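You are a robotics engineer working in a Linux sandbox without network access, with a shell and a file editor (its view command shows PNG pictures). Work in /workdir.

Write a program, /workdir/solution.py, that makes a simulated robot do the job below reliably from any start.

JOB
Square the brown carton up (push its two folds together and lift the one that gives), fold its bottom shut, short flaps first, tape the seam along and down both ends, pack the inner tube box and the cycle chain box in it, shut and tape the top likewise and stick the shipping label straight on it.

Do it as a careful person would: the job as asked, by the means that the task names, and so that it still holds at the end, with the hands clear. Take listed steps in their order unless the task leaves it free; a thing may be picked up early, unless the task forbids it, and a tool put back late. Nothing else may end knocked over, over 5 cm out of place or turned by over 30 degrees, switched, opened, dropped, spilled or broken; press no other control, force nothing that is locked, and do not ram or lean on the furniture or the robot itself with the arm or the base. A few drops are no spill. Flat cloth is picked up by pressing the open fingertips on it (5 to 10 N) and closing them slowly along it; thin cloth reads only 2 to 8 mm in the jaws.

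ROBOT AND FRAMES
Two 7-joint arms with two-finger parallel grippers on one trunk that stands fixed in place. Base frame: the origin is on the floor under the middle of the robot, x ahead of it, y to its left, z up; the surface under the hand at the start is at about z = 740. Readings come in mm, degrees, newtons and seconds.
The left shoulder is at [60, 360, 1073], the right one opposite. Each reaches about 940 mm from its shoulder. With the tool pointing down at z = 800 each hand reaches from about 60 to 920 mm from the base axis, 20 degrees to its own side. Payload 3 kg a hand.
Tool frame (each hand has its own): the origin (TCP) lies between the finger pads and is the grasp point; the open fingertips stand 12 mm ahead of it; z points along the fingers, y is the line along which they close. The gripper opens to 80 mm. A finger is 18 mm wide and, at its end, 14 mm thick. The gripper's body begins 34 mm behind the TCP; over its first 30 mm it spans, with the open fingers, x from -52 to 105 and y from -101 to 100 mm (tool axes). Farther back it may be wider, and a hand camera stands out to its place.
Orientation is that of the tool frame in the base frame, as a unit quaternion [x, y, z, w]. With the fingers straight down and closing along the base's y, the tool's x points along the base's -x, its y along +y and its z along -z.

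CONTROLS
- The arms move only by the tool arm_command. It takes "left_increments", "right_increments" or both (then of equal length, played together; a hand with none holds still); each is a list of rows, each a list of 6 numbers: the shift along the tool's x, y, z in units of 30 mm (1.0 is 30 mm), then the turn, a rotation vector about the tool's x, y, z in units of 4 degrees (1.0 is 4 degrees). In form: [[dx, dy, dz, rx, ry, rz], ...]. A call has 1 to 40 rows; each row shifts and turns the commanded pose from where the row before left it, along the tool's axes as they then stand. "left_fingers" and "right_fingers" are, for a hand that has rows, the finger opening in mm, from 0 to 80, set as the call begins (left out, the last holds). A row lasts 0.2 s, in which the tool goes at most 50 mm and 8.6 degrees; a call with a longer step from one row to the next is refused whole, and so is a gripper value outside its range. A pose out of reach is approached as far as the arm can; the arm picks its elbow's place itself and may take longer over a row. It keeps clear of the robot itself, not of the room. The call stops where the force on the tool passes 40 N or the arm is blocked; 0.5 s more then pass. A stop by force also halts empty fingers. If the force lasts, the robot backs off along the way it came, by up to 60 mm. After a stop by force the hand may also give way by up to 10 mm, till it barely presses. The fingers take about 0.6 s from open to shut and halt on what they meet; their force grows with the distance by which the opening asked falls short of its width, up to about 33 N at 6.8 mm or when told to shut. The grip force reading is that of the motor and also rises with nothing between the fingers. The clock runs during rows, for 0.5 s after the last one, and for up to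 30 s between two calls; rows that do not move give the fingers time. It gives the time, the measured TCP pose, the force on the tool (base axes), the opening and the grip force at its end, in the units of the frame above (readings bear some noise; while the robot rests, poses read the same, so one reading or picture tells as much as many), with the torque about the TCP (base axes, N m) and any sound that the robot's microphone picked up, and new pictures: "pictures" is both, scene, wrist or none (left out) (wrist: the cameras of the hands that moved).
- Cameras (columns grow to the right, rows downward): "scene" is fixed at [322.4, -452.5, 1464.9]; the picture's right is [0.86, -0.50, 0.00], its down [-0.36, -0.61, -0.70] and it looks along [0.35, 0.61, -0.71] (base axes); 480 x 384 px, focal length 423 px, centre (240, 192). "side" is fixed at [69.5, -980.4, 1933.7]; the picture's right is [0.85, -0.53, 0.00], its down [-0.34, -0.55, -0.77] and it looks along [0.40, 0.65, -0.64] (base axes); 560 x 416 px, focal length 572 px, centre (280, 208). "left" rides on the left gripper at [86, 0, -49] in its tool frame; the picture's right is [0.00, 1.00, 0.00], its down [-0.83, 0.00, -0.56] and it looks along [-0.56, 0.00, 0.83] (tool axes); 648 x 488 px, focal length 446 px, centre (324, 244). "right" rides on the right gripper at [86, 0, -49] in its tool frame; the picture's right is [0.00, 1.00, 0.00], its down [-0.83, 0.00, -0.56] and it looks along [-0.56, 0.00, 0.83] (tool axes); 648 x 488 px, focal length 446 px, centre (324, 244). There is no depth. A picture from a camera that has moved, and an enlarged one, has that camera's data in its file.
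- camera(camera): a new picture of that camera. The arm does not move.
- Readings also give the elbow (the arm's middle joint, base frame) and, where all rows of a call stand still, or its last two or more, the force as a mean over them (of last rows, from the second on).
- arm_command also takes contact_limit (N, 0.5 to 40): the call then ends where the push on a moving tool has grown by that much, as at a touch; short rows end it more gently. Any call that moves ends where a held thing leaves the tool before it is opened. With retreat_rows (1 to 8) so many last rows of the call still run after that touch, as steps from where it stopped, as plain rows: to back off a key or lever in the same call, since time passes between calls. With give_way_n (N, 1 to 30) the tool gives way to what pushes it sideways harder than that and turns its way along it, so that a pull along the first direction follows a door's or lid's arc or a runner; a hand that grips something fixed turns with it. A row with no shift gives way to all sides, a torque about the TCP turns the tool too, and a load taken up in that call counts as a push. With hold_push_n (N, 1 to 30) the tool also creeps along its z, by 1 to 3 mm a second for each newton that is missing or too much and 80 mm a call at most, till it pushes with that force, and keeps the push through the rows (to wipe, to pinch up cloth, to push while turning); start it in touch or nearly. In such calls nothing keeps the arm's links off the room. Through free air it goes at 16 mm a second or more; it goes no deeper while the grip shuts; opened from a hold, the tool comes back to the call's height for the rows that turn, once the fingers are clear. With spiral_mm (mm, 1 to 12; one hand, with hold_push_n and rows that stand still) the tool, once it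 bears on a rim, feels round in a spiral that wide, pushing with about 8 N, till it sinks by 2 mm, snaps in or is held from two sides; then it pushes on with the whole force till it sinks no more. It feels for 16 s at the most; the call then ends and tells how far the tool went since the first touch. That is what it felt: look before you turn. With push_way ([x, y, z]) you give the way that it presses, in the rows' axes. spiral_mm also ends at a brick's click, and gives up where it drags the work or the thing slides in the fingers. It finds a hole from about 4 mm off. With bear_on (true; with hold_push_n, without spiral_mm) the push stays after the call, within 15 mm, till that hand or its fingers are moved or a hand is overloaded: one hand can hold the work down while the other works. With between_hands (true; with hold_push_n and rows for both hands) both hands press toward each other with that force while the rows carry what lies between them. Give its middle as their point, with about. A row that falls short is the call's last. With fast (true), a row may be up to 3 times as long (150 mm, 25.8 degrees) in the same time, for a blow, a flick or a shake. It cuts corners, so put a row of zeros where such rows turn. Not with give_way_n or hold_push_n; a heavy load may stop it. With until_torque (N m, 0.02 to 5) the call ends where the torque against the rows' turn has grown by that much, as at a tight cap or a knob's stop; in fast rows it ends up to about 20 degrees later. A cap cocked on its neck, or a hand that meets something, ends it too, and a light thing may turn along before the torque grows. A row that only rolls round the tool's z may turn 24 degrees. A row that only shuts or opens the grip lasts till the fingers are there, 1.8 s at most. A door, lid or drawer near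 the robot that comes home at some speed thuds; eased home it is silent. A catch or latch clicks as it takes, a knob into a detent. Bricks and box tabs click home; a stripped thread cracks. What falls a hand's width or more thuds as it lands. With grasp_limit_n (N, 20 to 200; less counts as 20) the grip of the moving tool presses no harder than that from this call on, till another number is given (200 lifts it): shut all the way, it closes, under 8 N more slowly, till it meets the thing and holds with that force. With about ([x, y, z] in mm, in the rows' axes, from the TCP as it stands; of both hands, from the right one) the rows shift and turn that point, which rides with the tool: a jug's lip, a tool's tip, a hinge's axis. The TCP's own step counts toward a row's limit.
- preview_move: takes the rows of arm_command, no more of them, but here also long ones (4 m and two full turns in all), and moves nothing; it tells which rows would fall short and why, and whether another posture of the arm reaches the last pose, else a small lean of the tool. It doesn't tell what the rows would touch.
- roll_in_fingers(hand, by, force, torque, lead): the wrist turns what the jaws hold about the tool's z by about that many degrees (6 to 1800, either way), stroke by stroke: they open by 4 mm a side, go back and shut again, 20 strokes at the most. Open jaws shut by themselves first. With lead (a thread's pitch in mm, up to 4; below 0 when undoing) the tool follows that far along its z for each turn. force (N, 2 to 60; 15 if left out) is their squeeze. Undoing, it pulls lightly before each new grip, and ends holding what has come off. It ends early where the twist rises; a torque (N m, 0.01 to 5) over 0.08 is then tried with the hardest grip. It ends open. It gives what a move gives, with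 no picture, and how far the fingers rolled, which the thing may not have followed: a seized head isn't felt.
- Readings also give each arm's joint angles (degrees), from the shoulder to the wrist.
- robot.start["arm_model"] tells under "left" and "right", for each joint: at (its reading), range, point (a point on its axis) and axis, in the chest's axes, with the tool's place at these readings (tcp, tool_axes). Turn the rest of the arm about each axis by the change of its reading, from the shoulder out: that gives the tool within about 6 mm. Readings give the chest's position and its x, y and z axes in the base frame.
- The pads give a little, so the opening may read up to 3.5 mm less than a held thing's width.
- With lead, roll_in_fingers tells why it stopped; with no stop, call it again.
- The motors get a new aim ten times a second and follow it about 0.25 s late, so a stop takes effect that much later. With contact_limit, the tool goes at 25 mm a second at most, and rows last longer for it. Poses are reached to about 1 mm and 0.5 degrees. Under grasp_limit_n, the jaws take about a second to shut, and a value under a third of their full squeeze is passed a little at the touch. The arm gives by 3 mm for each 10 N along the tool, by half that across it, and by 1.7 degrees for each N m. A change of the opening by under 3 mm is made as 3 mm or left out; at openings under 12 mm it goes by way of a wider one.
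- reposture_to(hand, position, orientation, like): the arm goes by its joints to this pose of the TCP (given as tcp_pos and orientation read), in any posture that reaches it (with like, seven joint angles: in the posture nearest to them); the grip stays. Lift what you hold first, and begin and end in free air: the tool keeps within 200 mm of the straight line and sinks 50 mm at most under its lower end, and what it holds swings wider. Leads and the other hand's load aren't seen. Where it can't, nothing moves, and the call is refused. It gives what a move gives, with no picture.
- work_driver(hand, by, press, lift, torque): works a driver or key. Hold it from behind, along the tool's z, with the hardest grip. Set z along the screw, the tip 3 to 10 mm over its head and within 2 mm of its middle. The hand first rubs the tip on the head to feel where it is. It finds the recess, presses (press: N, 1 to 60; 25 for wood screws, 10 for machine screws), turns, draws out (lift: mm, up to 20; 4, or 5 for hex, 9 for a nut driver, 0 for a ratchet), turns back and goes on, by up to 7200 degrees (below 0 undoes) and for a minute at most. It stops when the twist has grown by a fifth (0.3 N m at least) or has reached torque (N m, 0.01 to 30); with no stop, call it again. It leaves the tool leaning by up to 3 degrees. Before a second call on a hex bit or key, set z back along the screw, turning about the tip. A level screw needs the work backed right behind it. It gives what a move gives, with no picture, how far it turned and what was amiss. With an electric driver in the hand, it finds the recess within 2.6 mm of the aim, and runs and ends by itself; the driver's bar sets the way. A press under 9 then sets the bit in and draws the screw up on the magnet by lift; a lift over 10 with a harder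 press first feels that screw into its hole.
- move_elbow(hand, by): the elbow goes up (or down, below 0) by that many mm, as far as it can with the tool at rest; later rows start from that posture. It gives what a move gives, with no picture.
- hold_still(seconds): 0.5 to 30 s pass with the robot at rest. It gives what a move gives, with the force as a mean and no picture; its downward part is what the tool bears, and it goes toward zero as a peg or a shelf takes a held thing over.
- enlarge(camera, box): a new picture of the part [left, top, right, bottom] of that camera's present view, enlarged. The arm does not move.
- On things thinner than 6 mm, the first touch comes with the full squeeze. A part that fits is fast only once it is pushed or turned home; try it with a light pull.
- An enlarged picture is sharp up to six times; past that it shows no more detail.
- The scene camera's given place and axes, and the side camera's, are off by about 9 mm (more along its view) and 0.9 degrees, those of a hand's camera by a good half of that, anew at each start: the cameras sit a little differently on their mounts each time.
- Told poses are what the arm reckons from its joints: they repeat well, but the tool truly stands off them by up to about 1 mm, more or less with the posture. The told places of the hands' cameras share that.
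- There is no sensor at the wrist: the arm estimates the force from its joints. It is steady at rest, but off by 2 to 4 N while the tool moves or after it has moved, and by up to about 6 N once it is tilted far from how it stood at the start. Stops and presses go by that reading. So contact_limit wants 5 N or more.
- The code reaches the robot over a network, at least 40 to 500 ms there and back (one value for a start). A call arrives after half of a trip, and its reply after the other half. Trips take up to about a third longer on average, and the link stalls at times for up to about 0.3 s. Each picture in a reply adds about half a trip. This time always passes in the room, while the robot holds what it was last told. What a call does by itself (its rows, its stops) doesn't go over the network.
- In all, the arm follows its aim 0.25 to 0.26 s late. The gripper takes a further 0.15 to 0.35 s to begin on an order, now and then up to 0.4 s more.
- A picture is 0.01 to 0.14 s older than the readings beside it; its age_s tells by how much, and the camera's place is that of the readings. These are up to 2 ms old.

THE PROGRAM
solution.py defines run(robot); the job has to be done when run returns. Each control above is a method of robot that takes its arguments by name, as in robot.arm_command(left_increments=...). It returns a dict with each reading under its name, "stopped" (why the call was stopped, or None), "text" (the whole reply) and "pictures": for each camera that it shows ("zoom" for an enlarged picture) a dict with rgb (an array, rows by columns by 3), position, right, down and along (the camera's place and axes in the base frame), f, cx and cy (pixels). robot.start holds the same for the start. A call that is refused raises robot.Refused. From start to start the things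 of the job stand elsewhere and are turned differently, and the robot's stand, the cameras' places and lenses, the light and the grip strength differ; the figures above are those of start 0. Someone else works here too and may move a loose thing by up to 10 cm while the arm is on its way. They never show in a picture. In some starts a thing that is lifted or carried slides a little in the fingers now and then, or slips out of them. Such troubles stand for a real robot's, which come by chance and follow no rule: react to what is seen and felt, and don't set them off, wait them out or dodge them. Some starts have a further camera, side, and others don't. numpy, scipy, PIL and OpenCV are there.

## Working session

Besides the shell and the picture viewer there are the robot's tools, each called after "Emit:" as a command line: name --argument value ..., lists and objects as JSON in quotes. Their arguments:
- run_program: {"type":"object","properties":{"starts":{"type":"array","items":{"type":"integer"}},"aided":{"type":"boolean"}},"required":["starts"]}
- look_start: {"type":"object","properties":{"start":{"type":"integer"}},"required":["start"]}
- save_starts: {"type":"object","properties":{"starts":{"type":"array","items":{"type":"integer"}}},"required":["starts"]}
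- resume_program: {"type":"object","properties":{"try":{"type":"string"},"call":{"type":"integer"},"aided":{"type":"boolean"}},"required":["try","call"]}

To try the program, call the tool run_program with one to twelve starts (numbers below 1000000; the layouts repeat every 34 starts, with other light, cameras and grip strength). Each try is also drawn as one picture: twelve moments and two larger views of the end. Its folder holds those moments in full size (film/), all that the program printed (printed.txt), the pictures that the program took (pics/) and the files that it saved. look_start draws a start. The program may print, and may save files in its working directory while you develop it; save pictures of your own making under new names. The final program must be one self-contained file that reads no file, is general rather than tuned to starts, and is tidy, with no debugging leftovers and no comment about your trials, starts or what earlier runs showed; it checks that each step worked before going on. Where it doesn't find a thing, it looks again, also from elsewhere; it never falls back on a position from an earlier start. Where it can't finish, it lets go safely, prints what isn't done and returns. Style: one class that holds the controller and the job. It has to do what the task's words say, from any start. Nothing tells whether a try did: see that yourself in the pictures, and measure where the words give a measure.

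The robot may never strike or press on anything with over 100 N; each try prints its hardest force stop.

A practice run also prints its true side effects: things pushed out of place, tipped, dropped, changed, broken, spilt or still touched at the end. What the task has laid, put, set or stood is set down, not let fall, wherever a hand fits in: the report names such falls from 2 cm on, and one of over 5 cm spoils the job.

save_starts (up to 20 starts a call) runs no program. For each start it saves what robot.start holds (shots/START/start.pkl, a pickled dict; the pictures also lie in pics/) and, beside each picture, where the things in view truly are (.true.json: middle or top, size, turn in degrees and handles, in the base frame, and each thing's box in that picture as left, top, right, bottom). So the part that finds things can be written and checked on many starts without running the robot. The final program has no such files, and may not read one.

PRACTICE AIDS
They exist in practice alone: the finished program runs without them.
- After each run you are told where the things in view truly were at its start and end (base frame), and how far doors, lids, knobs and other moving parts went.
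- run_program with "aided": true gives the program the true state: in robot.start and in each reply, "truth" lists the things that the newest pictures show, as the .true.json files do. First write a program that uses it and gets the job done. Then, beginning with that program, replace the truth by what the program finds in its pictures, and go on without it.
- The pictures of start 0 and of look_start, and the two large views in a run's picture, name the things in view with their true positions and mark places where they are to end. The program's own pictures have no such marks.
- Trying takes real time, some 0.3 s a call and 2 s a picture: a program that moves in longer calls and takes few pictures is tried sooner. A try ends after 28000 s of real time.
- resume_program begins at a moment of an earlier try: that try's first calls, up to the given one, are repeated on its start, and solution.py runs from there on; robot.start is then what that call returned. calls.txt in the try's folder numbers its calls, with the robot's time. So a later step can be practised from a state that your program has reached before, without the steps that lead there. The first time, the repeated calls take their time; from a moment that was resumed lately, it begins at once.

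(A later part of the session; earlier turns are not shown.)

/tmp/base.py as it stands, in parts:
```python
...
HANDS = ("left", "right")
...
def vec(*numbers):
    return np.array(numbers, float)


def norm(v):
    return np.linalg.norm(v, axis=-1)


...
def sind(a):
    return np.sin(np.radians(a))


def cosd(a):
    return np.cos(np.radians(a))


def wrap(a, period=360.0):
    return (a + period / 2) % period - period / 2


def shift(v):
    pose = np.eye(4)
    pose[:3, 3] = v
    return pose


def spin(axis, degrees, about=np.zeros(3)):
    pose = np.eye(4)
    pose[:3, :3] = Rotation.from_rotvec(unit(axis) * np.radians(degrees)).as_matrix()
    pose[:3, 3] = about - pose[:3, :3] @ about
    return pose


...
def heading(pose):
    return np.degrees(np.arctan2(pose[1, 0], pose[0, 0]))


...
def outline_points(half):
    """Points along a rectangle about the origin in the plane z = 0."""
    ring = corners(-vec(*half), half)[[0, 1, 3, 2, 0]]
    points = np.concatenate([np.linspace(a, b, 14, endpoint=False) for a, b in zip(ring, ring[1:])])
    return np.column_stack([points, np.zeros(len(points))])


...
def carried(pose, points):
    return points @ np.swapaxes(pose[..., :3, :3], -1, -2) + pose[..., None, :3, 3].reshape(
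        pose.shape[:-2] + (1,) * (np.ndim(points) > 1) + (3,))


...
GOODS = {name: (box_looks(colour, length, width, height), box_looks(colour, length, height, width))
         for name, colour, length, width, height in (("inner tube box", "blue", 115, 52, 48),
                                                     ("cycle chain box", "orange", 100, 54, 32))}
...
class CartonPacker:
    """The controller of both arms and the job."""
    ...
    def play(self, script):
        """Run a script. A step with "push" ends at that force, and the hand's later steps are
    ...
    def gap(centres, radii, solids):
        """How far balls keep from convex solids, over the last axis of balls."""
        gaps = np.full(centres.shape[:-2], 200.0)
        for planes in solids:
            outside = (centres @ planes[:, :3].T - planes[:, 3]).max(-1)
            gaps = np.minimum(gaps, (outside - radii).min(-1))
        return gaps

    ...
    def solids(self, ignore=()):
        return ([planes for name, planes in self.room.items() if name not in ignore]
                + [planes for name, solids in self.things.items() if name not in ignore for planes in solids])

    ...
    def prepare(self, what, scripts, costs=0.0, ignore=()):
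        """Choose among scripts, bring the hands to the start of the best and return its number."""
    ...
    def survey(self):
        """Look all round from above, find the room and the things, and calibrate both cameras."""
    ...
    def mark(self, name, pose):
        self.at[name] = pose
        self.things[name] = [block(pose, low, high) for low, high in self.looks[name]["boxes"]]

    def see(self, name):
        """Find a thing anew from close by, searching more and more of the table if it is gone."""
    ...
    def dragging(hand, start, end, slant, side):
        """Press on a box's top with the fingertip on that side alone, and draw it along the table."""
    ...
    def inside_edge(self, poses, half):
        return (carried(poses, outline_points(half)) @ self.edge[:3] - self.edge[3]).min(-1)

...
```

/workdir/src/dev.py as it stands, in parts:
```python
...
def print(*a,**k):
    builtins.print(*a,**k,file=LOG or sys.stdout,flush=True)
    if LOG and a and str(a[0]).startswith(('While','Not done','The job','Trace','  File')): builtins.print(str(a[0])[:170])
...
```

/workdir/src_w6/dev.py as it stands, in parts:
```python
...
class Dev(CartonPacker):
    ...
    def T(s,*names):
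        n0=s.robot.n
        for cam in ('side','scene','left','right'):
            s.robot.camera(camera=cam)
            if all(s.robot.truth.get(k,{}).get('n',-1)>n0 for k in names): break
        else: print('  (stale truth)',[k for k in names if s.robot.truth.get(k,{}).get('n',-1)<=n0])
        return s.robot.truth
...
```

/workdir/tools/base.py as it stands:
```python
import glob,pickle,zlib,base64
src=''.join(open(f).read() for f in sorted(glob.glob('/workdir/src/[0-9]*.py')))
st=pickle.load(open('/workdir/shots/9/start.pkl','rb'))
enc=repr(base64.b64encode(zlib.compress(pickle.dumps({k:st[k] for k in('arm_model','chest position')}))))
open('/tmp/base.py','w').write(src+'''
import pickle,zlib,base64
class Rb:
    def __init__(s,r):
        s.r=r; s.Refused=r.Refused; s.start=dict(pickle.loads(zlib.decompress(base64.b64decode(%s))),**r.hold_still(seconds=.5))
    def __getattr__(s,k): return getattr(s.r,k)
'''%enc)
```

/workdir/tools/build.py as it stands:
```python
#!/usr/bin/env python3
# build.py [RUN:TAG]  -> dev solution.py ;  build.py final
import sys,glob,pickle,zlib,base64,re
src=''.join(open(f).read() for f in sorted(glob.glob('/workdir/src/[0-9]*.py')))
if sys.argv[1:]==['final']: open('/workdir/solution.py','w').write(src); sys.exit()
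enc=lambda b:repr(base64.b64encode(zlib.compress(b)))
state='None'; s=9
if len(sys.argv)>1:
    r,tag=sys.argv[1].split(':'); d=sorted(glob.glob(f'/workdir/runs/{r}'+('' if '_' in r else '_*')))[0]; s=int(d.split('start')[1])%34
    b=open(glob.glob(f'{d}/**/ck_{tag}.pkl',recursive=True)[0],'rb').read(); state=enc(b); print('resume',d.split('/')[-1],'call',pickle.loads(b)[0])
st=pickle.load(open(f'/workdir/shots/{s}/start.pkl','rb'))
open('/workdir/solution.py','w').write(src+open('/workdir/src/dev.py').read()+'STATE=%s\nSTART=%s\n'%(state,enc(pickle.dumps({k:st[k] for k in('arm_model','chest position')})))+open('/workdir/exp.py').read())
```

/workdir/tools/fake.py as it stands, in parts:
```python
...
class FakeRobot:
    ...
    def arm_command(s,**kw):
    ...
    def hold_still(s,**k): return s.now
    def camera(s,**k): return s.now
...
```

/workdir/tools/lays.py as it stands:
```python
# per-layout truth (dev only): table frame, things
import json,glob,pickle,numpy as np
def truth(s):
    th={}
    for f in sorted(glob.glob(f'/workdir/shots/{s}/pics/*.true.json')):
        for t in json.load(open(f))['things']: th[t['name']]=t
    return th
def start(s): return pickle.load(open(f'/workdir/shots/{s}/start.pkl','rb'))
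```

Emit:
resume_program --try "105_start1037" --call 353 --aided true

```text
start 1037: the program ran to its end; ended at 1117 s after 176 calls; force stops 2, the hardest at 40 N; side effects: none; picture: runs/112_start1037/film.png
truly, at the start (base frame, mm): brown carton middle [591.0, 168.0, 742.0], turned -86.0 degrees; inner tube box middle [437.0, 460.0, 764.0], turned 1.0 degrees; brown carton inside top [551.0, 165.0, 818.0], turned -86.0 degrees; cycle chain box middle [408.0, 349.0, 756.0], turned -47.0 degrees; shipping label middle [564.0, 443.0, 815.0], turned -84.0 degrees; brown carton back bottom flap middle [518.0, 12.0, 751.0], turned to 0.0 degrees (shut 90.0, open 0.0); brown carton back wall middle [601.0, 18.0, 751.0], turned to 178.0 degrees (shut 90.0, open 0.0); brown carton front bottom flap middle [507.0, 162.0, 742.0], turned to 0.0 degrees (shut 90.0, open 0.0); brown carton back top flap middle [685.0, 24.0, 751.0], turned to 0.0 degrees (shut 90.0, open 0.0); brown carton left bottom flap middle [508.0, 197.0, 748.0], turned to 0.0 degrees (shut 90.0, open 0.0); label feeder middle [590.0, 446.0, 777.0], turned -84.0 degrees; brown carton left wall middle [588.0, 203.0, 748.0], turned to 2.0 degrees (shut 90.0, open 0.0); red tape gun middle [552.0, -233.0, 769.0], turned 5.0 degrees; brown carton front top flap middle [674.0, 174.0, 742.0], turned to 0.0 degrees (shut 90.0, open 0.0); brown carton left top flap middle [668.0, 208.0, 748.0], turned to 0.0 degrees (shut 90.0, open 0.0); carton leaflet middle [904.0, 144.0, 873.0], turned -96.0 degrees
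truly, at the end (base frame, mm): brown carton middle [567.0, 54.0, 787.0], turned -90.0 degrees; inner tube box middle [438.0, 371.0, 764.0], turned -22.0 degrees; brown carton inside top [490.0, 53.0, 748.0], turned -90.0 degrees; cycle chain box middle [491.0, 19.0, 763.0], turned -179.0 degrees; shipping label middle [564.0, 443.0, 815.0], turned -84.0 degrees; brown carton left top flap middle [489.0, 168.0, 867.0], turned to 0.0 degrees (shut 90.0, open 0.0); label feeder middle [590.0, 446.0, 777.0], turned -84.0 degrees; brown carton left wall middle [489.0, 168.0, 787.0], turned to 92.3 degrees (shut 90.0, open 0.0); brown carton left bottom flap middle [488.0, 130.0, 746.0], turned to 89.9 degrees (shut 90.0, open 0.0); brown carton back top flap middle [413.0, 59.0, 871.0], turned to -0.2 degrees (shut 90.0, open 0.0); brown carton back wall middle [413.0, 59.0, 787.0], turned to 87.7 degrees (shut 90.0, open 0.0); brown carton back bottom flap middle [451.0, 59.0, 742.0], turned to 90.2 degrees (shut 90.0, open 0.0); brown carton front top flap middle [566.0, 54.0, 871.0], turned to 0.9 degrees (shut 90.0, open 0.0); brown carton front bottom flap middle [529.0, 53.0, 742.0], turned to 90.1 degrees (shut 90.0, open 0.0); brown carton right bottom flap middle [492.0, -18.0, 746.0], turned to 89.8 degrees (shut 90.0, open 0.0); brown carton right top flap middle [491.0, -56.0, 867.0], turned to 0.0 degrees (shut 90.0, open 0.0)
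truly, parts that move: brown carton back bottom flap turns from 90 (shut) to 0 (open) degrees: 0 at the start, 0 to 90.2 on the way, 90.2 at the end; brown carton back wall turns from 90 (shut) to 0 (open) degrees: 178 at the start, 87.7 to 178 on the way, 87.7 at the end; brown carton front bottom flap turns from 90 (shut) to 0 (open) degrees: 0 at the start, 0 to 90.1 on the way, 90.1 at the end; brown carton back top flap turns from 90 (shut) to 0 (open) degrees: 0 at the start, -0.2 to 0 on the way, -0.2 at the end; brown carton left bottom flap turns from 90 (shut) to 0 (open) degrees: 0 at the start, 0 to 89.9 on the way, 89.9 at the end; brown carton left wall turns from 90 (shut) to 0 (open) degrees: 2 at the start, 2 to 92.3 on the way, 92.3 at the end; brown carton front top flap turns from 90 (shut) to 0 (open) degrees: 0 at the start, 0 to 0.9 on the way, 0.9 at the end; brown carton left top flap turns from 90 (shut) to 0 (open) degrees: 0 at the start, 0 to 0 on the way, 0 at the end
[3.5>8.5 -1.6] a move fell short: stopped in row 9 (left hand): the force on the tool passed its limit at 40 N (the readings 
(0, -90) 1 0 -> [  2. -35.   0.] -4.0
[3.9>5.2 +0.1] (-10, -20) 1 0 -> [ -7. -21.   0.] -8.0
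[2.7>7.5 -2.0] (0, -90) -1 0 -> [  0. -87.   0.] -7.0
[-0.4>8.0 -3.4] (-10, -20) -1 0 -> [ -9. -24.   0.] -16.0
[0.2>5.9 -3.1] (-30, -70) 1 0 -> [-21. -49.   0.] -15.0
[-0.1>6.3 -3.5] (10, -70) 1 0 -> [ 10. -69.   0.] -15.0
[-0.9>6.2 -4.9] (-30, -70) -1 0 -> [-29. -69.   0.] -15.0
[-1.3>7.0 -6.6] (10, -70) -1 0 -> [  8. -70.   0.] -15.0
[-0.4>7.1 -7.1] (-10, -20) 1 0 -> [ -6. -22.   0.] -22.0
[-1.3>5.8 -5.6] (0, -90) 1 -15 -> [ -1. -83.   0.] -22.0
[0.4>6.1 -5.0] (-10, -20) 1 -15 -> [ -2. -52.   0.] -25.0
[0.0>6.2 -6.4] (0, -90) -1 -15 -> [ -1. -83.   0.] -21.0
[0.7>5.8 -6.1] (-10, -20) -1 -15 -> [ -4. -25.   0.] -38.0
[-0.3>7.7 -6.2] (0, -90) -1 -25 -> [ -3. -87.   0.] -21.0
[0.0>6.7 -6.0] (-10, -20) 1 -25 -> [ -6. -23.   0.] -22.0
[0.3>6.9 -7.5] a move fell short: stopped in row 12 (left hand): the force on the tool passed its limit at 40 N (the readings
(0, -90) 1 0 -> [  0. -68.   0.] -19.0
[3.9>7.3 -1.4] (-10, -20) -1 0 -> [ -9. -22.   0.] -23.0
[2.7>7.1 -1.2] While backing off, a move fell short: stopped in row 2 (left hand): the arm was blocked (forearm on something outside); the commanded pose is now the measured one
While backing off, a move fell short: stopped in row 2 (left hand): the arm was blocked (forearm on something outside); the commanded pose is now the measured one
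a move fell short: stopped in row 7 (left hand): the arm was blocked (forearm on something outside); the comma
(0, -90) -1 0 -> [  1. -89.   0.] -22.0
```

```bash
cd /workdir; sed -n 1,400p src/3_eyes.py | grep -n "def \|^$" | grep def; grep -n "def see(" -A32 src/3_eyes.py; grep -n "def in_place" -A32 src/3_eyes.py;  grep -n "GOODS" src/1b_looks.py; cat exp.py
```

```text
3:    def snap(self, hand):
33:    def look(self, target, reach, count=2, slants=(0, -15), headings=range(0, 360, 30)):
62:    def project(self, view, points, mount=None):
67:    def pixels(image, at):
71:    def silhouette(self, view, parts):
77:    def match(self, views, marks, poses):
87:    def search(self, views, marks, near, radius, turn):
89:        def grid(poses, radius, step, turn, angle):
96:        def best(poses, marks, count):
111:    def edges(self, view, parts, colours, reach):
134:    def fit(self, views, model, colours, pose, numbers=(), play=(), calibrate=False):
139:        def unpack(x):
144:        def misses(x):
168:    def survey(self):
196:    def place_cameras(self, views):
209:    def find_room(self, views):
226:    def find_all(self, views):
234:    def past_carton(self, view):
242:    def find(self, name, views, near, radius, turn=180):
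254:    def mark(self, name, pose):
258:    def see(self, name):
260:        def found(reach, radius):
270:    def carton(self):
273:    def expect(self, pose, **state):
280:    def find_carton(self, views, guesses):
283:        def cover(pose, numbers):
309:    def slot_light(self, views, pose):
321:    def see_carton(self):
339:    def follow_others(self, views):
345:    def handle_angle(self):
353:    def in_place(self, name, hands):
258:    def see(self, name):
259-        """Find a thing anew from close by, searching more and more of the table if it is gone."""
260-        def found(reach, radius):
261-            return self.find(name, self.look(carried(self.at[name], 40 * Z), reach), self.at[name], radius)
262-
263-        if not found(340, 120):
264-            if not (found(480, 220) or found(560, 560)
265-                    or self.find(name, self.look(self.bench, 560, 4, (-15,)), self.at[name], 560)):
266-                raise RuntimeError("the %s is not found" % name)
267-            found(340, 42)
268-        return self.at[name]
269-
270-    def carton(self):
271-        return carton_parts(self.attitude, self.under, self.shear, *self.flaps)
272-
273-    def expect(self, pose, **state):
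274-        """Take note of how the carton rests."""
275-        vars(self).update(state)
276-        self.at["carton"] = pose
277-        points = self.carton().reshape(-1, 3)
278-        self.things["carton"] = [block(pose, points.min(0), points.max(0))]
279-
280-    def find_carton(self, views, guesses):
281-        """Take the guess (attitude, shear, how far moved and turned at most) that explains the pictures
282-        best; gives how well it fits."""
283-        def cover(pose, numbers):
284-            parts = carried(pose, model(*numbers))
285-            return sum(worth(CARD, -1)[view["kinds"][self.silhouette(view, parts)]].sum() for view in views)
286-
287-        results = []
288-        for attitude, shear, radius, turn in guesses:
289-            model = functools.partial(carton_parts, attitude, self.under)
290-            numbers, loose = np.r_[shear, self.flaps], attitude == "standing" and not self.taped
353:    def in_place(self, name, hands):
354-        """Whether a thing is still where it was seen, judged from where the hands hover."""
355-        pose, looks = self.at[name], self.looks.get(name)
356-        parts, colours = (looks["outline"], looks["colours"]) if looks else (self.carton(), CARD)
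357-        found = [self.edges(self.snap(hand), carried(pose, parts), colours, 10) for hand in hands]
358-        on_edge, in_sight = np.sum([(len(points[0]), count) for points, count in found], 0)
359-        if on_edge > 0.55 * (in_sight - 10) or distance(pose, self.doubted) < 8:
360-            return True
361-        self.doubted = pose
362-        return False
363-
80:GOODS = {name: (box_looks(colour, length, width, height), box_looks(colour, length, height, width))
84:    **{name: ways[0] for name, ways in GOODS.items()},
109:WAYS_UP = {**GOODS, "tape gun": (LOOKS["tape gun"], FLIPPED_GUN)}
def main(b):
    b.run()
```

```bash
cd /workdir; python3 tools/base.py
cat /tmp/base.py - > solution.py <<'E'
def run(robot):
    b=CartonPacker(robot); b.survey(); rs=np.random.RandomState(3); names=list(GOODS); res={0:[],1:[]}
    for i in range(24):
        name=names[i//2%2]; v=i%2
        try:
            box=b.see(name); length,width,height=b.looks[name]['size']; half=(length/2,width/2); others=b.solids(('table',name))
            ways=np.array([[shift(part*reach*vec(cosd(a),sind(a),0))@box for part in (0,.3,.6,1)] for a in range(0,360,30) for reach in (50,90)])
            gaps=b.gap(carried(ways,outline_points(half)+20*Z),0,others)
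            goals=ways[(gaps.min(1)>np.minimum(gaps[:,0],6)-3)&(b.inside_edge(ways[:,-1],half)>0),-1]
            goals=goals[rs.permutation(len(goals))[:3]]
            tops=[shift(height*Z)@spin(Z,a) for a in range(0,360,30)]
            opts=[(g,b.dragging(h,box@t,g@t,sl,sd)) for g,h,t,sl,sd in itertools.product(goals,HANDS,tops,((0,),(-10,10))[v],(1,-1))]
            k=b.prepare('drag',[s for _,s in opts],rs.rand(len(opts))*3,(name,))
            try: b.play(opts[k][1]); out='ok'
            except RuntimeError as x: out='!'+str(x).split('stopped in ')[-1][:7]+str(x).split(' at ')[-1][:4]
            b.mark(name,opts[k][0]); now=b.see(name)
            res[v].append('%s:%s %.0f/%.0f'%(name[0],out,norm((now-opts[k][0])[:2,3]),wrap(heading(now)-heading(box),180)))
        except Exception as x: res[v].append('E '+str(x)[:30])
    for v in res: print(v,'; '.join(res[v]))
E
```

```text
(no output)
```

Emit:
run_program --starts '[17,10,15,9]'

```text
start 17: the program ran to its end; ended at 997 s after 603 calls; force stops 0; side effects: none; picture: runs/113_start17/film.png
truly, at the start (base frame, mm): brown carton middle [591.0, 168.0, 742.0], turned -86.0 degrees; inner tube box middle [437.0, 460.0, 764.0], turned 1.0 degrees; brown carton inside top [551.0, 165.0, 818.0], turned -86.0 degrees; cycle chain box middle [408.0, 349.0, 756.0], turned -47.0 degrees; shipping label middle [564.0, 443.0, 815.0], turned -84.0 degrees; brown carton back top flap middle [685.0, 24.0, 751.0], turned to 0.0 degrees (shut 90.0, open 0.0); brown carton right top flap middle [684.0, -11.0, 744.0], turned to -0.0 degrees (shut 90.0, open 0.0); brown carton back wall middle [601.0, 18.0, 751.0], turned to 178.0 degrees (shut 90.0, open 0.0); brown carton right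 wall middle [604.0, -17.0, 744.0], turned to 2.0 degrees (shut 90.0, open 0.0); brown carton back bottom flap middle [518.0, 12.0, 751.0], turned to 0.0 degrees (shut 90.0, open 0.0); brown carton right bottom flap middle [524.0, -23.0, 744.0], turned to -0.0 degrees (shut 90.0, open 0.0); brown carton front top flap middle [674.0, 174.0, 742.0], turned to 0.0 degrees (shut 90.0, open 0.0); red tape gun middle [552.0, -233.0, 769.0], turned 5.0 degrees; carton leaflet middle [904.0, 144.0, 873.0], turned -96.0 degrees; brown carton left top flap middle [668.0, 208.0, 748.0], turned to 0.0 degrees (shut 90.0, open 0.0); brown carton left wall middle [588.0, 203.0, 748.0], turned to 2.0 degrees (shut 90.0, open 0.0)
truly, at the end (base frame, mm): brown carton middle [690.0, 100.0, 742.0], turned -101.0 degrees; inner tube box middle [507.0, 301.0, 764.0], turned 9.0 degrees; brown carton inside top [651.0, 108.0, 818.0], turned -101.0 degrees; cycle chain box middle [386.0, 169.0, 756.0], turned -79.0 degrees; shipping label middle [564.0, 443.0, 815.0], turned -84.0 degrees; brown carton front bottom flap middle [608.0, 116.0, 742.0], turned to -0.0 degrees (shut 90.0, open 0.0); brown carton left bottom flap middle [618.0, 150.0, 748.0], turned to 0.0 degrees (shut 90.0, open 0.0); brown carton back bottom flap middle [579.0, -31.0, 751.0], turned to 0.0 degrees (shut 90.0, open 0.0); brown carton right bottom flap middle [576.0, -66.0, 744.0], turned to -0.0 degrees (shut 90.0, open 0.0); brown carton left wall middle [697.0, 135.0, 748.0], turned to 2.0 degrees (shut 90.0, open 0.0); brown carton back wall middle [661.0, -47.0, 751.0], turned to 178.0 degrees (shut 90.0, open 0.0); brown carton right wall middle [655.0, -82.0, 744.0], turned to 2.0 degrees (shut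 90.0, open 0.0); brown carton left top flap middle [775.0, 119.0, 748.0], turned to 0.0 degrees (shut 90.0, open 0.0); brown carton front top flap middle [772.0, 84.0, 742.0], turned to 0.0 degrees (shut 90.0, open 0.0); brown carton back top flap middle [744.0, -63.0, 751.0], turned to 0.0 degrees (shut 90.0, open 0.0); brown carton right top flap middle [733.0, -97.0, 744.0], turned to -0.0 degrees (shut 90.0, open 0.0)
truly, parts that move: brown carton back top flap turns from 90 (shut) to 0 (open) degrees: 0 at the start, 0 to 0 on the way, 0 at the end; brown carton right top flap turns from 90 (shut) to 0 (open) degrees: -0 at the start, -0 to -0 on the way, -0 at the end; brown carton back wall turns from 90 (shut) to 0 (open) degrees: 178 at the start, 178 to 178 on the way, 178 at the end; brown carton right wall turns from 90 (shut) to 0 (open) degrees: 2 at the start, 2 to 2 on the way, 2 at the end; brown carton back bottom flap turns from 90 (shut) to 0 (open) degrees: 0 at the start, 0 to 0 on the way, 0 at the end; brown carton right bottom flap turns from 90 (shut) to 0 (open) degrees: -0 at the start, -0 to -0 on the way, -0 at the end; brown carton front top flap turns from 90 (shut) to 0 (open) degrees: 0 at the start, 0 to 0 on the way, 0 at the end; brown carton left top flap turns from 90 (shut) to 0 (open) degrees: 0 at the start, 0 to 0 on the way, 0 at the end
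0 E the arms find no way to drag; c:ok 6/10; i:ok 15/7; c:ok 5/10; i:ok 1/8; c:ok 5/-3; i:ok 2/0; c:ok 2/-1; i:ok 1/0; c:ok 1/-0; i:ok 50/0; c:ok 2/0
1 E the arms find no way to drag; c:ok 3/6; i:ok 7/1; c:ok 4/0; i:ok 6/-8; c:ok 8/-13; i:ok 2/-0; c:ok 39/-37; i:ok 3/3; c:ok 2/3; i:ok 10/-2; c:ok 5/-6

start 10: the program ran to its end; ended at 1046 s after 638 calls; force stops 0; side effects: spares gun was pushed out of place; picture: runs/113_start10/film.png
truly, at the start (base frame, mm): brown carton middle [709.0, 106.0, 742.0], turned -153.0 degrees; inner tube box middle [597.0, 392.0, 764.0], turned -89.0 degrees; brown carton inside top [691.0, 141.0, 818.0], turned -153.0 degrees; cycle chain box middle [523.0, 360.0, 756.0], turned -93.0 degrees; shipping label middle [715.0, 393.0, 815.0], turned -63.0 degrees; brown carton right wall middle [543.0, 22.0, 744.0], turned to 2.0 degrees (shut 90.0, open 0.0); label feeder middle [738.0, 405.0, 777.0], turned -63.0 degrees; brown carton right top flap middle [579.0, -49.0, 744.0], turned to -0.0 degrees (shut 90.0, open 0.0); brown carton right bottom flap middle [507.0, 93.0, 744.0], turned to -0.0 degrees (shut 90.0, open 0.0); brown carton back wall middle [575.0, 38.0, 751.0], turned to 178.0 degrees (shut 90.0, open 0.0); brown carton back top flap middle [613.0, -37.0, 751.0], turned to 0.0 degrees (shut 90.0, open 0.0); brown carton back bottom flap middle [537.0, 113.0, 751.0], turned to 0.0 degrees (shut 90.0, open 0.0); brown carton front bottom flap middle [671.0, 180.0, 742.0], turned to 0.0 degrees (shut 90.0, open 0.0); brown carton left bottom flap middle [704.0, 193.0, 748.0], turned to 0.0 degrees (shut 90.0, open 0.0); red tape gun middle [652.0, -233.0, 769.0], turned 5.0 degrees
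truly, at the end (base frame, mm): inner tube box middle [710.0, 67.0, 764.0], turned -163.0 degrees; brown carton inside top [760.0, -30.0, 818.0], turned -163.0 degrees; cycle chain box middle [491.0, 351.0, 756.0], turned -95.0 degrees; shipping label middle [715.0, 393.0, 815.0], turned -63.0 degrees; label feeder middle [738.0, 405.0, 777.0], turned -63.0 degrees
truly, parts that move: brown carton right wall turns from 90 (shut) to 0 (open) degrees: 2 at the start, 2 to 2 on the way, 2 at the end; brown carton right top flap turns from 90 (shut) to 0 (open) degrees: -0 at the start, -0 to -0 on the way, -0 at the end; brown carton right bottom flap turns from 90 (shut) to 0 (open) degrees: -0 at the start, -0.1 to -0 on the way, -0.1 at the end; brown carton back wall turns from 90 (shut) to 0 (open) degrees: 178 at the start, 178 to 178 on the way, 178 at the end; brown carton back top flap turns from 90 (shut) to 0 (open) degrees: 0 at the start, 0 to 0.1 on the way, 0.1 at the end; brown carton back bottom flap turns from 90 (shut) to 0 (open) degrees: 0 at the start, 0 to 0.5 on the way, 0.5 at the end; brown carton front bottom flap turns from 90 (shut) to 0 (open) degrees: 0 at the start, 0 to 0 on the way, 0 at the end; brown carton left bottom flap turns from 90 (shut) to 0 (open) degrees: 0 at the start, 0 to 0 on the way, 0 at the end
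0 i:ok 58/0; c:ok 3/1; i:ok 7/-2; c:ok 4/1; i:ok 3/-1; c:ok 0/0; i:ok 15/-20; c:ok 3/1; i:ok 1/0; c:ok 5/-3; i:ok 3/-1; c:ok 2/0
1 i:ok 1/1; c:ok 3/1; i:ok 3/-6; c:ok 3/-6; i:ok 13/-27; c:ok 3/-7; i:ok 4/-10; c:ok 1/6; i:ok 3/0; c:ok 3/5; i:ok 2/-7; c:ok 6/0

start 15: the program ran to its end; ended at 932 s after 614 calls; force stops 0; side effects: none; picture: runs/113_start15/film.png
truly, at the start (base frame, mm): brown carton middle [499.0, 219.0, 742.0], turned -71.0 degrees; inner tube box middle [568.0, 430.0, 764.0], turned -170.0 degrees; brown carton inside top [461.0, 207.0, 818.0], turned -71.0 degrees; cycle chain box middle [458.0, 432.0, 756.0], turned -87.0 degrees; shipping label middle [594.0, 546.0, 815.0], turned -93.0 degrees; brown carton back bottom flap middle [468.0, 50.0, 751.0], turned to 0.0 degrees (shut 90.0, open 0.0); label feeder middle [620.0, 544.0, 777.0], turned -93.0 degrees; brown carton right bottom flap middle [483.0, 18.0, 744.0], turned to -0.0 degrees (shut 90.0, open 0.0); brown carton back wall middle [547.0, 78.0, 751.0], turned to 178.0 degrees (shut 90.0, open 0.0); brown carton back top flap middle [627.0, 105.0, 751.0], turned to 0.0 degrees (shut 90.0, open 0.0); brown carton front bottom flap middle [420.0, 192.0, 742.0], turned to 0.0 degrees (shut 90.0, open 0.0); brown carton left bottom flap middle [412.0, 227.0, 748.0], turned to 0.0 degrees (shut 90.0, open 0.0); red tape gun middle [602.0, -133.0, 769.0], turned 5.0 degrees; brown carton left wall middle [488.0, 253.0, 748.0], turned to 2.0 degrees (shut 90.0, open 0.0); brown carton front top flap middle [578.0, 247.0, 742.0], turned to 0.0 degrees (shut 90.0, open 0.0); brown carton left top flap middle [563.0, 278.0, 748.0], turned to 0.0 degrees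 (shut 90.0, open 0.0)
truly, at the end (base frame, mm): brown carton middle [509.0, 183.0, 742.0], turned -83.0 degrees; inner tube box middle [727.0, 287.0, 764.0], turned 136.0 degrees; brown carton inside top [469.0, 178.0, 818.0], turned -83.0 degrees; cycle chain box middle [432.0, 437.0, 756.0], turned -76.0 degrees; shipping label middle [594.0, 546.0, 815.0], turned -93.0 degrees; label feeder middle [620.0, 544.0, 777.0], turned -93.0 degrees; brown carton left wall middle [504.0, 218.0, 748.0], turned to 2.0 degrees (shut 90.0, open 0.0); brown carton left top flap middle [584.0, 228.0, 748.0], turned to 0.4 degrees (shut 90.0, open 0.0); brown carton left bottom flap middle [425.0, 208.0, 748.0], turned to 0.0 degrees (shut 90.0, open 0.0); brown carton front top flap middle [592.0, 194.0, 742.0], turned to -0.0 degrees (shut 90.0, open 0.0); brown carton front bottom flap middle [426.0, 172.0, 742.0], turned to 0.0 degrees (shut 90.0, open 0.0)
truly, parts that move: brown carton back bottom flap turns from 90 (shut) to 0 (open) degrees: 0 at the start, 0 to 0 on the way, 0 at the end; brown carton right bottom flap turns from 90 (shut) to 0 (open) degrees: -0 at the start, -0 to -0 on the way, -0 at the end; brown carton back wall turns from 90 (shut) to 0 (open) degrees: 178 at the start, 178 to 178 on the way, 178 at the end; brown carton back top flap turns from 90 (shut) to 0 (open) degrees: 0 at the start, -0.1 to 0 on the way, -0.1 at the end; brown carton front bottom flap turns from 90 (shut) to 0 (open) degrees: 0 at the start, 0 to 0 on the way, 0 at the end; brown carton left bottom flap turns from 90 (shut) to 0 (open) degrees: 0 at the start, 0 to 0 on the way, 0 at the end; brown carton left wall turns from 90 (shut) to 0 (open) degrees: 2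 at the start, 2 to 2 on the way, 2 at the end; brown carton front top flap turns from 90 (shut) to 0 (open) degrees: 0 at the start, 0 to 0 on the way, -0 at the end
0 i:ok 3/-0; c:ok 2/0; i:ok 4/-12; c:ok 3/7; i:ok 32/-9; c:ok 1/0; i:ok 3/-4; c:ok 0/-0; i:ok 2/-3; c:ok 2/-0; i:ok 4/-2; c:ok 0/-0
1 i:ok 2/-4; c:ok 5/3; i:ok 49/-7; c:ok 3/-2; i:ok 4/-12; c:ok 4/7; i:ok 44/-1; c:ok 2/-2; i:ok 2/-1; c:ok 7/-3; i:ok 8/0; c:ok 2/0

start 9: the program ran to its end; ended at 1063 s after 600 calls; force stops 0; side effects: none; picture: runs/113_start9/film.png
truly, at the start (base frame, mm): brown carton middle [578.0, 195.0, 742.0], turned -90.0 degrees; inner tube box middle [561.0, 505.0, 764.0], turned -116.0 degrees; brown carton inside top [538.0, 195.0, 818.0], turned -90.0 degrees; cycle chain box middle [463.0, 425.0, 756.0], turned -95.0 degrees; shipping label middle [683.0, 435.0, 815.0], turned -90.0 degrees; brown carton back bottom flap middle [494.0, 45.0, 751.0], turned to 0.0 degrees (shut 90.0, open 0.0); brown carton back wall middle [578.0, 45.0, 751.0], turned to 178.0 degrees (shut 90.0, open 0.0); brown carton front bottom flap middle [494.0, 195.0, 742.0], turned to 0.0 degrees (shut 90.0, open 0.0); brown carton left bottom flap middle [498.0, 230.0, 748.0], turned to 0.0 degrees (shut 90.0, open 0.0); brown carton left wall middle [578.0, 230.0, 748.0], turned to 2.0 degrees (shut 90.0, open 0.0); brown carton back top flap middle [662.0, 45.0, 751.0], turned to 0.0 degrees (shut 90.0, open 0.0); brown carton front top flap middle [662.0, 195.0, 742.0], turned to 0.0 degrees (shut 90.0, open 0.0); red tape gun middle [602.0, -183.0, 769.0], turned 5.0 degrees; brown carton left top flap middle [658.0, 230.0, 748.0], turned to 0.0 degrees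 (shut 90.0, open 0.0)
truly, at the end (base frame, mm): inner tube box middle [474.0, 249.0, 764.0], turned -160.0 degrees; brown carton inside top [495.0, 64.0, 818.0], turned -61.0 degrees; cycle chain box middle [491.0, 438.0, 756.0], turned -116.0 degrees; shipping label middle [683.0, 435.0, 815.0], turned -90.0 degrees; label feeder middle [709.0, 435.0, 777.0], turned -90.0 degrees; brown carton left top flap middle [583.0, 152.0, 748.0], turned to 0.0 degrees (shut 90.0, open 0.0); brown carton front top flap middle [603.0, 123.0, 742.0], turned to 0.0 degrees (shut 90.0, open 0.0); brown carton left wall middle [513.0, 114.0, 748.0], turned to 2.0 degrees (shut 90.0, open 0.0); brown carton left bottom flap middle [443.0, 75.0, 748.0], turned to 0.0 degrees (shut 90.0, open 0.0); brown carton front bottom flap middle [456.0, 42.0, 742.0], turned to 0.0 degrees (shut 90.0, open 0.0); brown carton back top flap middle [676.0, -8.0, 751.0], turned to 0.0 degrees (shut 90.0, open 0.0); brown carton back wall middle [602.0, -48.0, 751.0], turned to 178.0 degrees (shut 90.0, open 0.0); carton leaflet middle [947.0, 120.0, 873.0], turned -90.0 degrees
truly, parts that move: brown carton back bottom flap turns from 90 (shut) to 0 (open) degrees: 0 at the start, 0 to 0 on the way, 0 at the end; brown carton back wall turns from 90 (shut) to 0 (open) degrees: 178 at the start, 178 to 178 on the way, 178 at the end; brown carton front bottom flap turns from 90 (shut) to 0 (open) degrees: 0 at the start, 0 to 0 on the way, 0 at the end; brown carton left bottom flap turns from 90 (shut) to 0 (open) degrees: 0 at the start, 0 to 0 on the way, 0 at the end; brown carton left wall turns from 90 (shut) to 0 (open) degrees: 2 at the start, 2 to 2 on the way, 2 at the end; brown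 carton back top flap turns from 90 (shut) to 0 (open) degrees: 0 at the start, 0 to 0 on the way, 0 at the end; brown carton front top flap turns from 90 (shut) to 0 (open) degrees: 0 at the start, 0 to 0 on the way, 0 at the end; brown carton left top flap turns from 90 (shut) to 0 (open) degrees: 0 at the start, 0 to 0 on the way, 0 at the end
0 i:ok 1/-0; c:ok 4/4; i:ok 3/1; c:ok 2/-0; i:ok 7/-29; c:ok 3/-0; i:ok 1/-0; c:ok 2/0; i:ok 78/-8; c:ok 1/0; i:ok 1/-1; c:ok 2/0
1 i:ok 4/2; c:ok 5/2; i:ok 3/-3; c:ok 11/-18; i:ok 1/1; c:ok 2/-1; i:ok 69/1; c:ok 0/1; i:ok 1/-0; c:ok 5/-8; i:ok 10/-9; c:ok 2/-0
```

```bash
cd /workdir; grep -l "drag the" runs/*/log.txt | sed 's/.*start//; s/\/.*//' | awk '{print $1%34}' | sort -n | uniq -c | tr '\n' ';'; echo; cat tools/fake.py; cat > solution.py <<'E'
import numpy as np
from scipy.spatial.transform import Rotation as R
def run(robot):
    r=[robot.hold_still(seconds=0.5)]
    def show(t):
        a=r[0]; print(t,a['left_tcp_pos'],'F',a['left_contact_force'],'T',a['left_ft_torque'],'o',a['left_opening'],str(a['stopped'])[:90])
    def go(d,n,**k):
        M=R.from_quat(r[0]['left_orientation']).as_matrix(); v=M.T@np.array(d,float)/n/30
        r[0]=robot.arm_command(left_increments=[list(v)+[0,0,0]]*n,**k); show('%s/%d %s'%(d,n,k))
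    show('start'); print(R.from_quat(r[0]['left_orientation']).as_matrix().round(2))
    go([0,0,-85],17,contact_limit=8)
    for i in range(10):
        go([0,0,-2.5],2)
        if r[0]['stopped'] or np.linalg.norm(r[0]['left_contact_force'])>10: break
    for c in ('left','scene'): a=robot.camera(camera=c)
    robot.enlarge(camera='scene',box=[170,80,330,208])
E
```

```text
      1 5;      2 10;      2 14;      1 17;      1 19;      1 20;      1 21;      1 23;      1 24;      1 30;
# kinematics-only robot: fake.py layouts...  (runs the planning of the whole job with perfect outcomes)
import sys,glob,os,io,contextlib
os.environ['OMP_NUM_THREADS']=os.environ['OPENBLAS_NUM_THREADS']='1'
sys.path.insert(0,'/workdir/tools')
import lays
exec(''.join(open(f).read() for f in sorted(glob.glob('/workdir/src/[0-9]*.py')))+open('/workdir/src/dev.py').read())
class FakeRobot:
    class Refused(Exception): pass
    def __init__(s,n): s.start=lays.start(n); s.now={k:v for k,v in s.start.items() if k!='pictures'}; s.now['text']=''; s.k=CartonPacker(s); s.n=0
    def set(s,h,q):
        T=s.k.forward(h,q)[0][0]; s.now=dict(s.now,**{h+'_tcp_pos':T[:3,3],h+'_orientation':Rotation.from_matrix(T[:3,:3]).as_quat(),h+'_joint angles':q[0]}); s.k.reading=s.now
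    def arm_command(s,**kw):
        s.n+=1
        for h in HANDS:
            if h+'_increments' in kw:
                T=s.k.tool(h); q=s.k.joints(h)[None]
                for r in np.array(kw[h+'_increments']):
                    D=shift(r[:3]*30); D[:3,:3]=Rotation.from_rotvec(r[3:]*4,degrees=True).as_matrix(); T=T@D
                    if r.any(): q,e=s.k.solve(h,T,q,2); assert e[0]<3,'fell short'
                s.set(h,s.k.solve(h,T,q,4)[0]); s.now[h+'_opening']=max(3,kw.get(h+'_fingers',s.now[h+'_opening']))
        return s.now
    def reposture_to(s,hand,like,**k): s.n+=1; s.set(hand,np.array([like])); return s.now
    def hold_still(s,**k): return s.now
    def camera(s,**k): return s.now
class Fake(Dev):
    def snap(s,hand): s.robot.n+=2; return hand
    def survey(s): s.look(s.bench,490,4)
    def follow_others(s,v): pass
    def in_place(s,*a): return True
    def push(s,*a): return np.eye(4)
    def save(s,t): pass
    def handle_angle(s):
        s.k_h=getattr(s,"k_h",0)+1; return DROOP*(s.tool("right")[2,3]>800)
    def inspect_tape(s):
        top=s.at['carton']@shift((s.rim()+6)*Z); s.tape_laid=False; s.taped=True
        for end in (top,top@spin(Z,180)):
            h=s.look_at_end(end); c=carried(inverse(end)@s.tool(h),vec(86,0,-49))
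            if c[1]>-160: s.log+=' [noend]'
            elif norm(c+90*Y)<300: s.log+=' [near]'
    def see_twist(s,h): s.log+='' if len(s.look(carried(s.tool(h)@inverse(s.label_grip),60*Z),380,1))>1 else ' [notwist]'
    def press_label(s): CartonPacker.press_label(s)
    def holds(s,h): return s.asked[h]==0 and (s.inplay or len(s.load[h])>0)
    inplay=False
    def play(s,sc):
        s.inplay=True; Dev.play(s,sc); s.inplay=False; pass
    def find(s,name,views,near,*a):
        s.mark(name,near); s.log+='' if len(views)>1 or a[0]==70 else ' [1view]'; return True
    def search(s,v,m,near,*a): return near@shift(37*Y*(a[0]==70)),1
    def seen_inside(s,name): return s.packed==name and CartonPacker.seen_inside(s,name)
    packed=None
    def work(s,what,thing,*a):
        r=CartonPacker.work(s,what,thing,*a)
        if what[:4]=='pack': s.packed=thing
        if what[:4]=='drag': s.log+=' DRAG'
        return r
    def fit(s,v,m,c,pose): return pose,(),1
    def find_carton(s,views,*a):
        P=s.at['carton']
        if s.attitude=='standing' and abs(wrap(heading(P)-40))>90: P=P@spin(Z,180)
        s.expect(P); s.log+='' if len(views)>1 else ' [1view]'
        if s.tab(P) not in s.log[-70:]: s.log+=' '+s.tab(P)
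        return 1
    def next_step(s): return CartonPacker.next_step(s)
    def tab(s,P): return '(%.0f,%.0f|%.0f)'%(*(inverse(s.table)@P)[:2,3],heading(P))
    def prepare(s,what,*a,**k):
        f=io.StringIO()
        try:
            with contextlib.redirect_stdout(f): i=Dev.prepare(s,what,*a,**k)
        except RuntimeError:
            if what[:5] in('hold ','carry'): s.log+=' no-'+what[:5]; raise
            s.log+=f.getvalue().strip(); raise KeyboardInterrupt
        sc=float(f.getvalue().split('score')[-1].split()[0])
        if sc<LOW: s.log+=' %s:%.0f'%(what[:4].strip(),sc)
        return i
DROOP=float(os.environ.get("DROOP",0))
LOW=int(os.environ.get('LOW',99))
BASE={1:(-425,-525),3:(-425,-575),6:(-425,-525),8:(-375,-525),18:(-425,-525),23:(-425,-525),32:(-475,-525)}
def make(n):
    T=lays.truth(n); b=Fake(FakeRobot(n)); b.log=''
    if 'red tape gun' in T: g=T['red tape gun']; F=place(*g['centre'][:2],g['yaw']-5)@shift(vec(-227,758,0))
    else: F=place(*-vec(*BASE[n]),0)
    b.table=F; big=lambda lo,hi:block(F,lo,hi)
    b.room['left']=big((-3e3,8,0),(3e3,99,3e3))[[4]]; b.room['back']=big((708,0,0),(999,1,1))[[3]]; b.edge=-big((13,0,0),(99,1,1))[3]
    L=F@shift(vec(457,-440,0))@spin(Z,-2)
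    b.room['leaflet']=np.vstack([block(L@spin(Y,35),(-3,-280,0),(300,280,325))[[1,3,4]],[[0,0,1,1010]]])
    for k in ('inner tube box','cycle chain box','label','tape gun'):
        t=T.get(TRUE.get(k,k)) or dict(centre=carried(F,vec(227,-758,29)),yaw=heading(F)+5); b.mark(k,place(*t['centre'][:2],t['yaw']))
    c=T['brown carton inside']; b.expect(place(*c['top'][:2],c['yaw'])@shift(vec(75,40,0))); b.bench=b.at['carton'][:3,3]
    return b
def one(n):
    SEED=int(os.environ.get("SEED",0))
    b=make(n); b.strength=float(os.environ.get("STR",20)); b.random=np.random.RandomState(SEED); t=time.process_time(); f=io.StringIO()
    try:
        with contextlib.redirect_stdout(f): b.run()
    except KeyboardInterrupt: pass
    except Exception as e: b.log+=' !! '+''.join(traceback.format_exc().splitlines(True)[-5:])
    return '%d #%d %.0fs%s %s'%(n,b.robot.n,time.process_time()-t,b.log,f.getvalue().strip().replace('The job is done.','OK'))
if __name__=='__main__':
    from multiprocessing import Pool
    for r in Pool(2).imap(one,[int(a) for a in sys.argv[1:]] or range(34)): builtins.print(r,flush=True)
```

Emit:
resume_program --try "105_start1049" --call 353

```text
start 1049: the program ran to its end; ended at 884 s after 10 calls; force stops 0; side effects: spares tube is still touched; picture: runs/114_start1049/film.png
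truly, at the start (base frame, mm): brown carton middle [635.0, -278.0, 742.0], turned -105.0 degrees; inner tube box middle [734.0, -48.0, 764.0], turned 123.0 degrees; brown carton inside top [597.0, -268.0, 818.0], turned -105.0 degrees; cycle chain box middle [819.0, 34.0, 756.0], turned -7.0 degrees; shipping label middle [826.0, -128.0, 815.0], turned -130.0 degrees; brown carton back bottom flap middle [515.0, -401.0, 751.0], turned to 0.0 degrees (shut 90.0, open 0.0); brown carton back wall middle [596.0, -423.0, 751.0], turned to 178.0 degrees (shut 90.0, open 0.0); brown carton right wall middle [586.0, -457.0, 744.0], turned to 2.0 degrees (shut 90.0, open 0.0); brown carton front bottom flap middle [554.0, -256.0, 742.0], turned to 0.0 degrees (shut 90.0, open 0.0); red tape gun middle [438.0, -555.0, 769.0], turned -40.0 degrees; brown carton left bottom flap middle [567.0, -223.0, 748.0], turned to 0.0 degrees (shut 90.0, open 0.0); brown carton left wall middle [644.0, -244.0, 748.0], turned to 2.0 degrees (shut 90.0, open 0.0); brown carton back top flap middle [677.0, -445.0, 751.0], turned to 0.0 degrees (shut 90.0, open 0.0); brown carton right top flap middle [664.0, -478.0, 744.0], turned to -0.0 degrees (shut 90.0, open 0.0); brown carton front top flap middle [716.0, -300.0, 742.0], turned to 0.0 degrees (shut 90.0, open 0.0); brown carton left top flap middle [721.0, -265.0, 748.0], turned to 0.0 degrees (shut 90.0, open 0.0)
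truly, at the end (base frame, mm): brown carton middle [698.0, -255.0, 787.0], turned -75.0 degrees; inner tube box middle [687.0, -86.0, 764.0], turned 123.0 degrees; brown carton inside top [623.0, -275.0, 748.0], turned -75.0 degrees; cycle chain box middle [819.0, 34.0, 756.0], turned -7.0 degrees; shipping label middle [826.0, -128.0, 815.0], turned -130.0 degrees; label feeder middle [846.0, -145.0, 777.0], turned -130.0 degrees; brown carton left wall middle [595.0, -170.0, 787.0], turned to 87.4 degrees (shut 90.0, open 0.0); brown carton left top flap middle [595.0, -170.0, 867.0], turned to 0.1 degrees (shut 90.0, open 0.0); brown carton left bottom flap middle [607.0, -206.0, 746.0], turned to 89.9 degrees (shut 90.0, open 0.0); brown carton front top flap middle [698.0, -255.0, 871.0], turned to 0.0 degrees (shut 90.0, open 0.0); brown carton front bottom flap middle [661.0, -265.0, 742.0], turned to 90.2 degrees (shut 90.0, open 0.0); brown carton back bottom flap middle [588.0, -291.0, 742.0], turned to 90.2 degrees (shut 90.0, open 0.0); brown carton back wall middle [551.0, -300.0, 787.0], turned to 92.6 degrees (shut 90.0, open 0.0); brown carton back top flap middle [551.0, -300.0, 871.0], turned to 0.9 degrees (shut 90.0, open 0.0); brown carton right bottom flap middle [641.0, -349.0, 746.0], turned to 89.9 degrees (shut 90.0, open 0.0); brown carton right wall middle [653.0, -386.0, 787.0], turned to 87.4 degrees (shut 90.0, open 0.0)
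truly, parts that move: brown carton back bottom flap turns from 90 (shut) to 0 (open) degrees: 0 at the start, -2 to 90.3 on the way, 90.2 at the end; brown carton back wall turns from 90 (shut) to 0 (open) degrees: 178 at the start, 45 to 178 on the way, 92.6 at the end; brown carton right wall turns from 90 (shut) to 0 (open) degrees: 2 at the start, 2 to 135 on the way, 87.4 at the end; brown carton front bottom flap turns from 90 (shut) to 0 (open) degrees: 0 at the start, -0.3 to 90.3 on the way, 90.2 at the end; brown carton left bottom flap turns from 90 (shut) to 0 (open) degrees: 0 at the start, 0 to 115.8 on the way, 89.9 at the end; brown carton left wall turns from 90 (shut) to 0 (open) degrees: 2 at the start, 2 to 135 on the way, 87.4 at the end; brown carton back top flap turns from 90 (shut) to 0 (open) degrees: 0 at the start, -0.8 to 1.9 on the way, 0.9 at the end; brown carton right top flap turns from 90 (shut) to 0 (open) degrees: -0 at the start, -0 to -0 on the way, 0 at the end
start [734.3, -48.6, 893.5] F [-1.7, -2.8, 0.2] T [0.43, 0.04, 0.24] o 69.7 None
[[-0.51  0.84  0.19]
 [ 0.79  0.54 -0.29]
 [-0.34  0.   -0.94]]
[0, 0, -85]/17 {'contact_limit': 8} [734.7, -49.0, 809.1] F [-1.5, -1.4, 0.5] T [0.33, 0.04, 0.2] o 69.7 None
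[0, 0, -2.5]/2 {} [734.6, -49.1, 806.9] F [-1.4, -0.7, 0.3] T [0.24, 0.09, 0.15] o 69.7 None
[0, 0, -2.5]/2 {} [734.5, -49.0, 804.3] F [-1.5, -1.3, 0.0] T [0.22, 0.07, 0.2] o 69.7 None
[0, 0, -2.5]/2 {} [734.6, -48.6, 803.0] F [-3.5, 0.8, 5.3] T [0.12, 0.25, 0.02] o 69.7 None
[0, 0, -2.5]/2 {} [734.6, -48.4, 802.5] F [-2.7, 0.2, 6.5] T [0.13, 0.26, 0.05] o 69.7 None
[0, 0, -2.5]/2 {} [734.8, -48.3, 802.0] F [-3.2, 1.3, 9.6] T [0.16, 0.39, 0.04] o 69.7 None
```

```bash
cd /workdir; python3 tools/build.py final; diff solution.py /tmp/final_a.py; LOW=3 timeout 570 python3 tools/fake.py 17 10 14 15 2>&1 | cut -c1-600
```

```text
1395,1396c1395,1396
<     def dragging(hand, start, end, slant, side):
<         """Press on a box's top with the fingertip on that side alone, and draw it along the table."""
---
>     def dragging(hand, start, end, slant):
>         """Press the fingers on a box's top and draw it along the table."""
1398c1398
<             return dict(how, **{hand: [pose @ pressing_at(up * Z, X, slant) @ tipped]})
---
>             return dict(how, **{hand: [pose @ pressing_at(up * Z, X, slant)]})
1400d1399
<         tipped = shift(-18 * side * Y) @ spin(X, 9 * side, vec(0, 18 * side, 12.6))
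1402c1401
<                 at(start, -1.5, step=1.5, push=7), at(end, -1.5, step=6), at(end, 110, step=15)]
---
>                 at(start, -3, step=1.5, push=9), at(end, -3, step=6), at(end, 110, step=15)]
1792,1793c1791,1792
<         options = [(goal, self.dragging(hand, box @ top, goal @ top, slant, side), abs(slant) / 2)
<                    for goal, hand, top, slant, side in itertools.product(goals, HANDS, tops, (0, -25, 25), (1, -1))
---
>         options = [(goal, self.dragging(hand, box @ top, goal @ top, slant), abs(slant) / 2)
>                    for goal, hand, top, slant in itertools.product(goals, HANDS, tops, (0, -25, 25))
17 #587 179s (213,-449|-124) (149,-544|-124) (245,-465|-15) (245,-465|85) [near] (318,-437|70) (165,-465|0) DRAG (205,-505|85) OK
10 #541 158s (209,-473|-136) (126,-553|-136) (145,-505|-15) (145,-465|85) [near] (178,-453|110) (99,-505|-0) pack:0 (141,-505|85) OK
14 #654 187s (109,-461|-125) (129,-574|-125) (160,-371|15) (161,-478|85) (164,-487|90) (159,-484|0) DRAG (161,-484|85) (159,-554|70) no-hold  OK
15 #568 140s (187,-501|-124) (123,-596|-124) (99,-485|0) (195,-565|85) [near] (268,-457|70) (155,-525|-15) pack:1 (195,-525|85) OK
```

```bash
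cd /workdir; python3 tools/build.py final; cp solution.py /tmp/final_b.py; python3 -c "import ast;ast.parse(open('solution.py').read())"; awk 'length>121' solution.py | wc -l; ls runs | tail -3
```

```text
0
113_start17
113_start9
114_start1049
```

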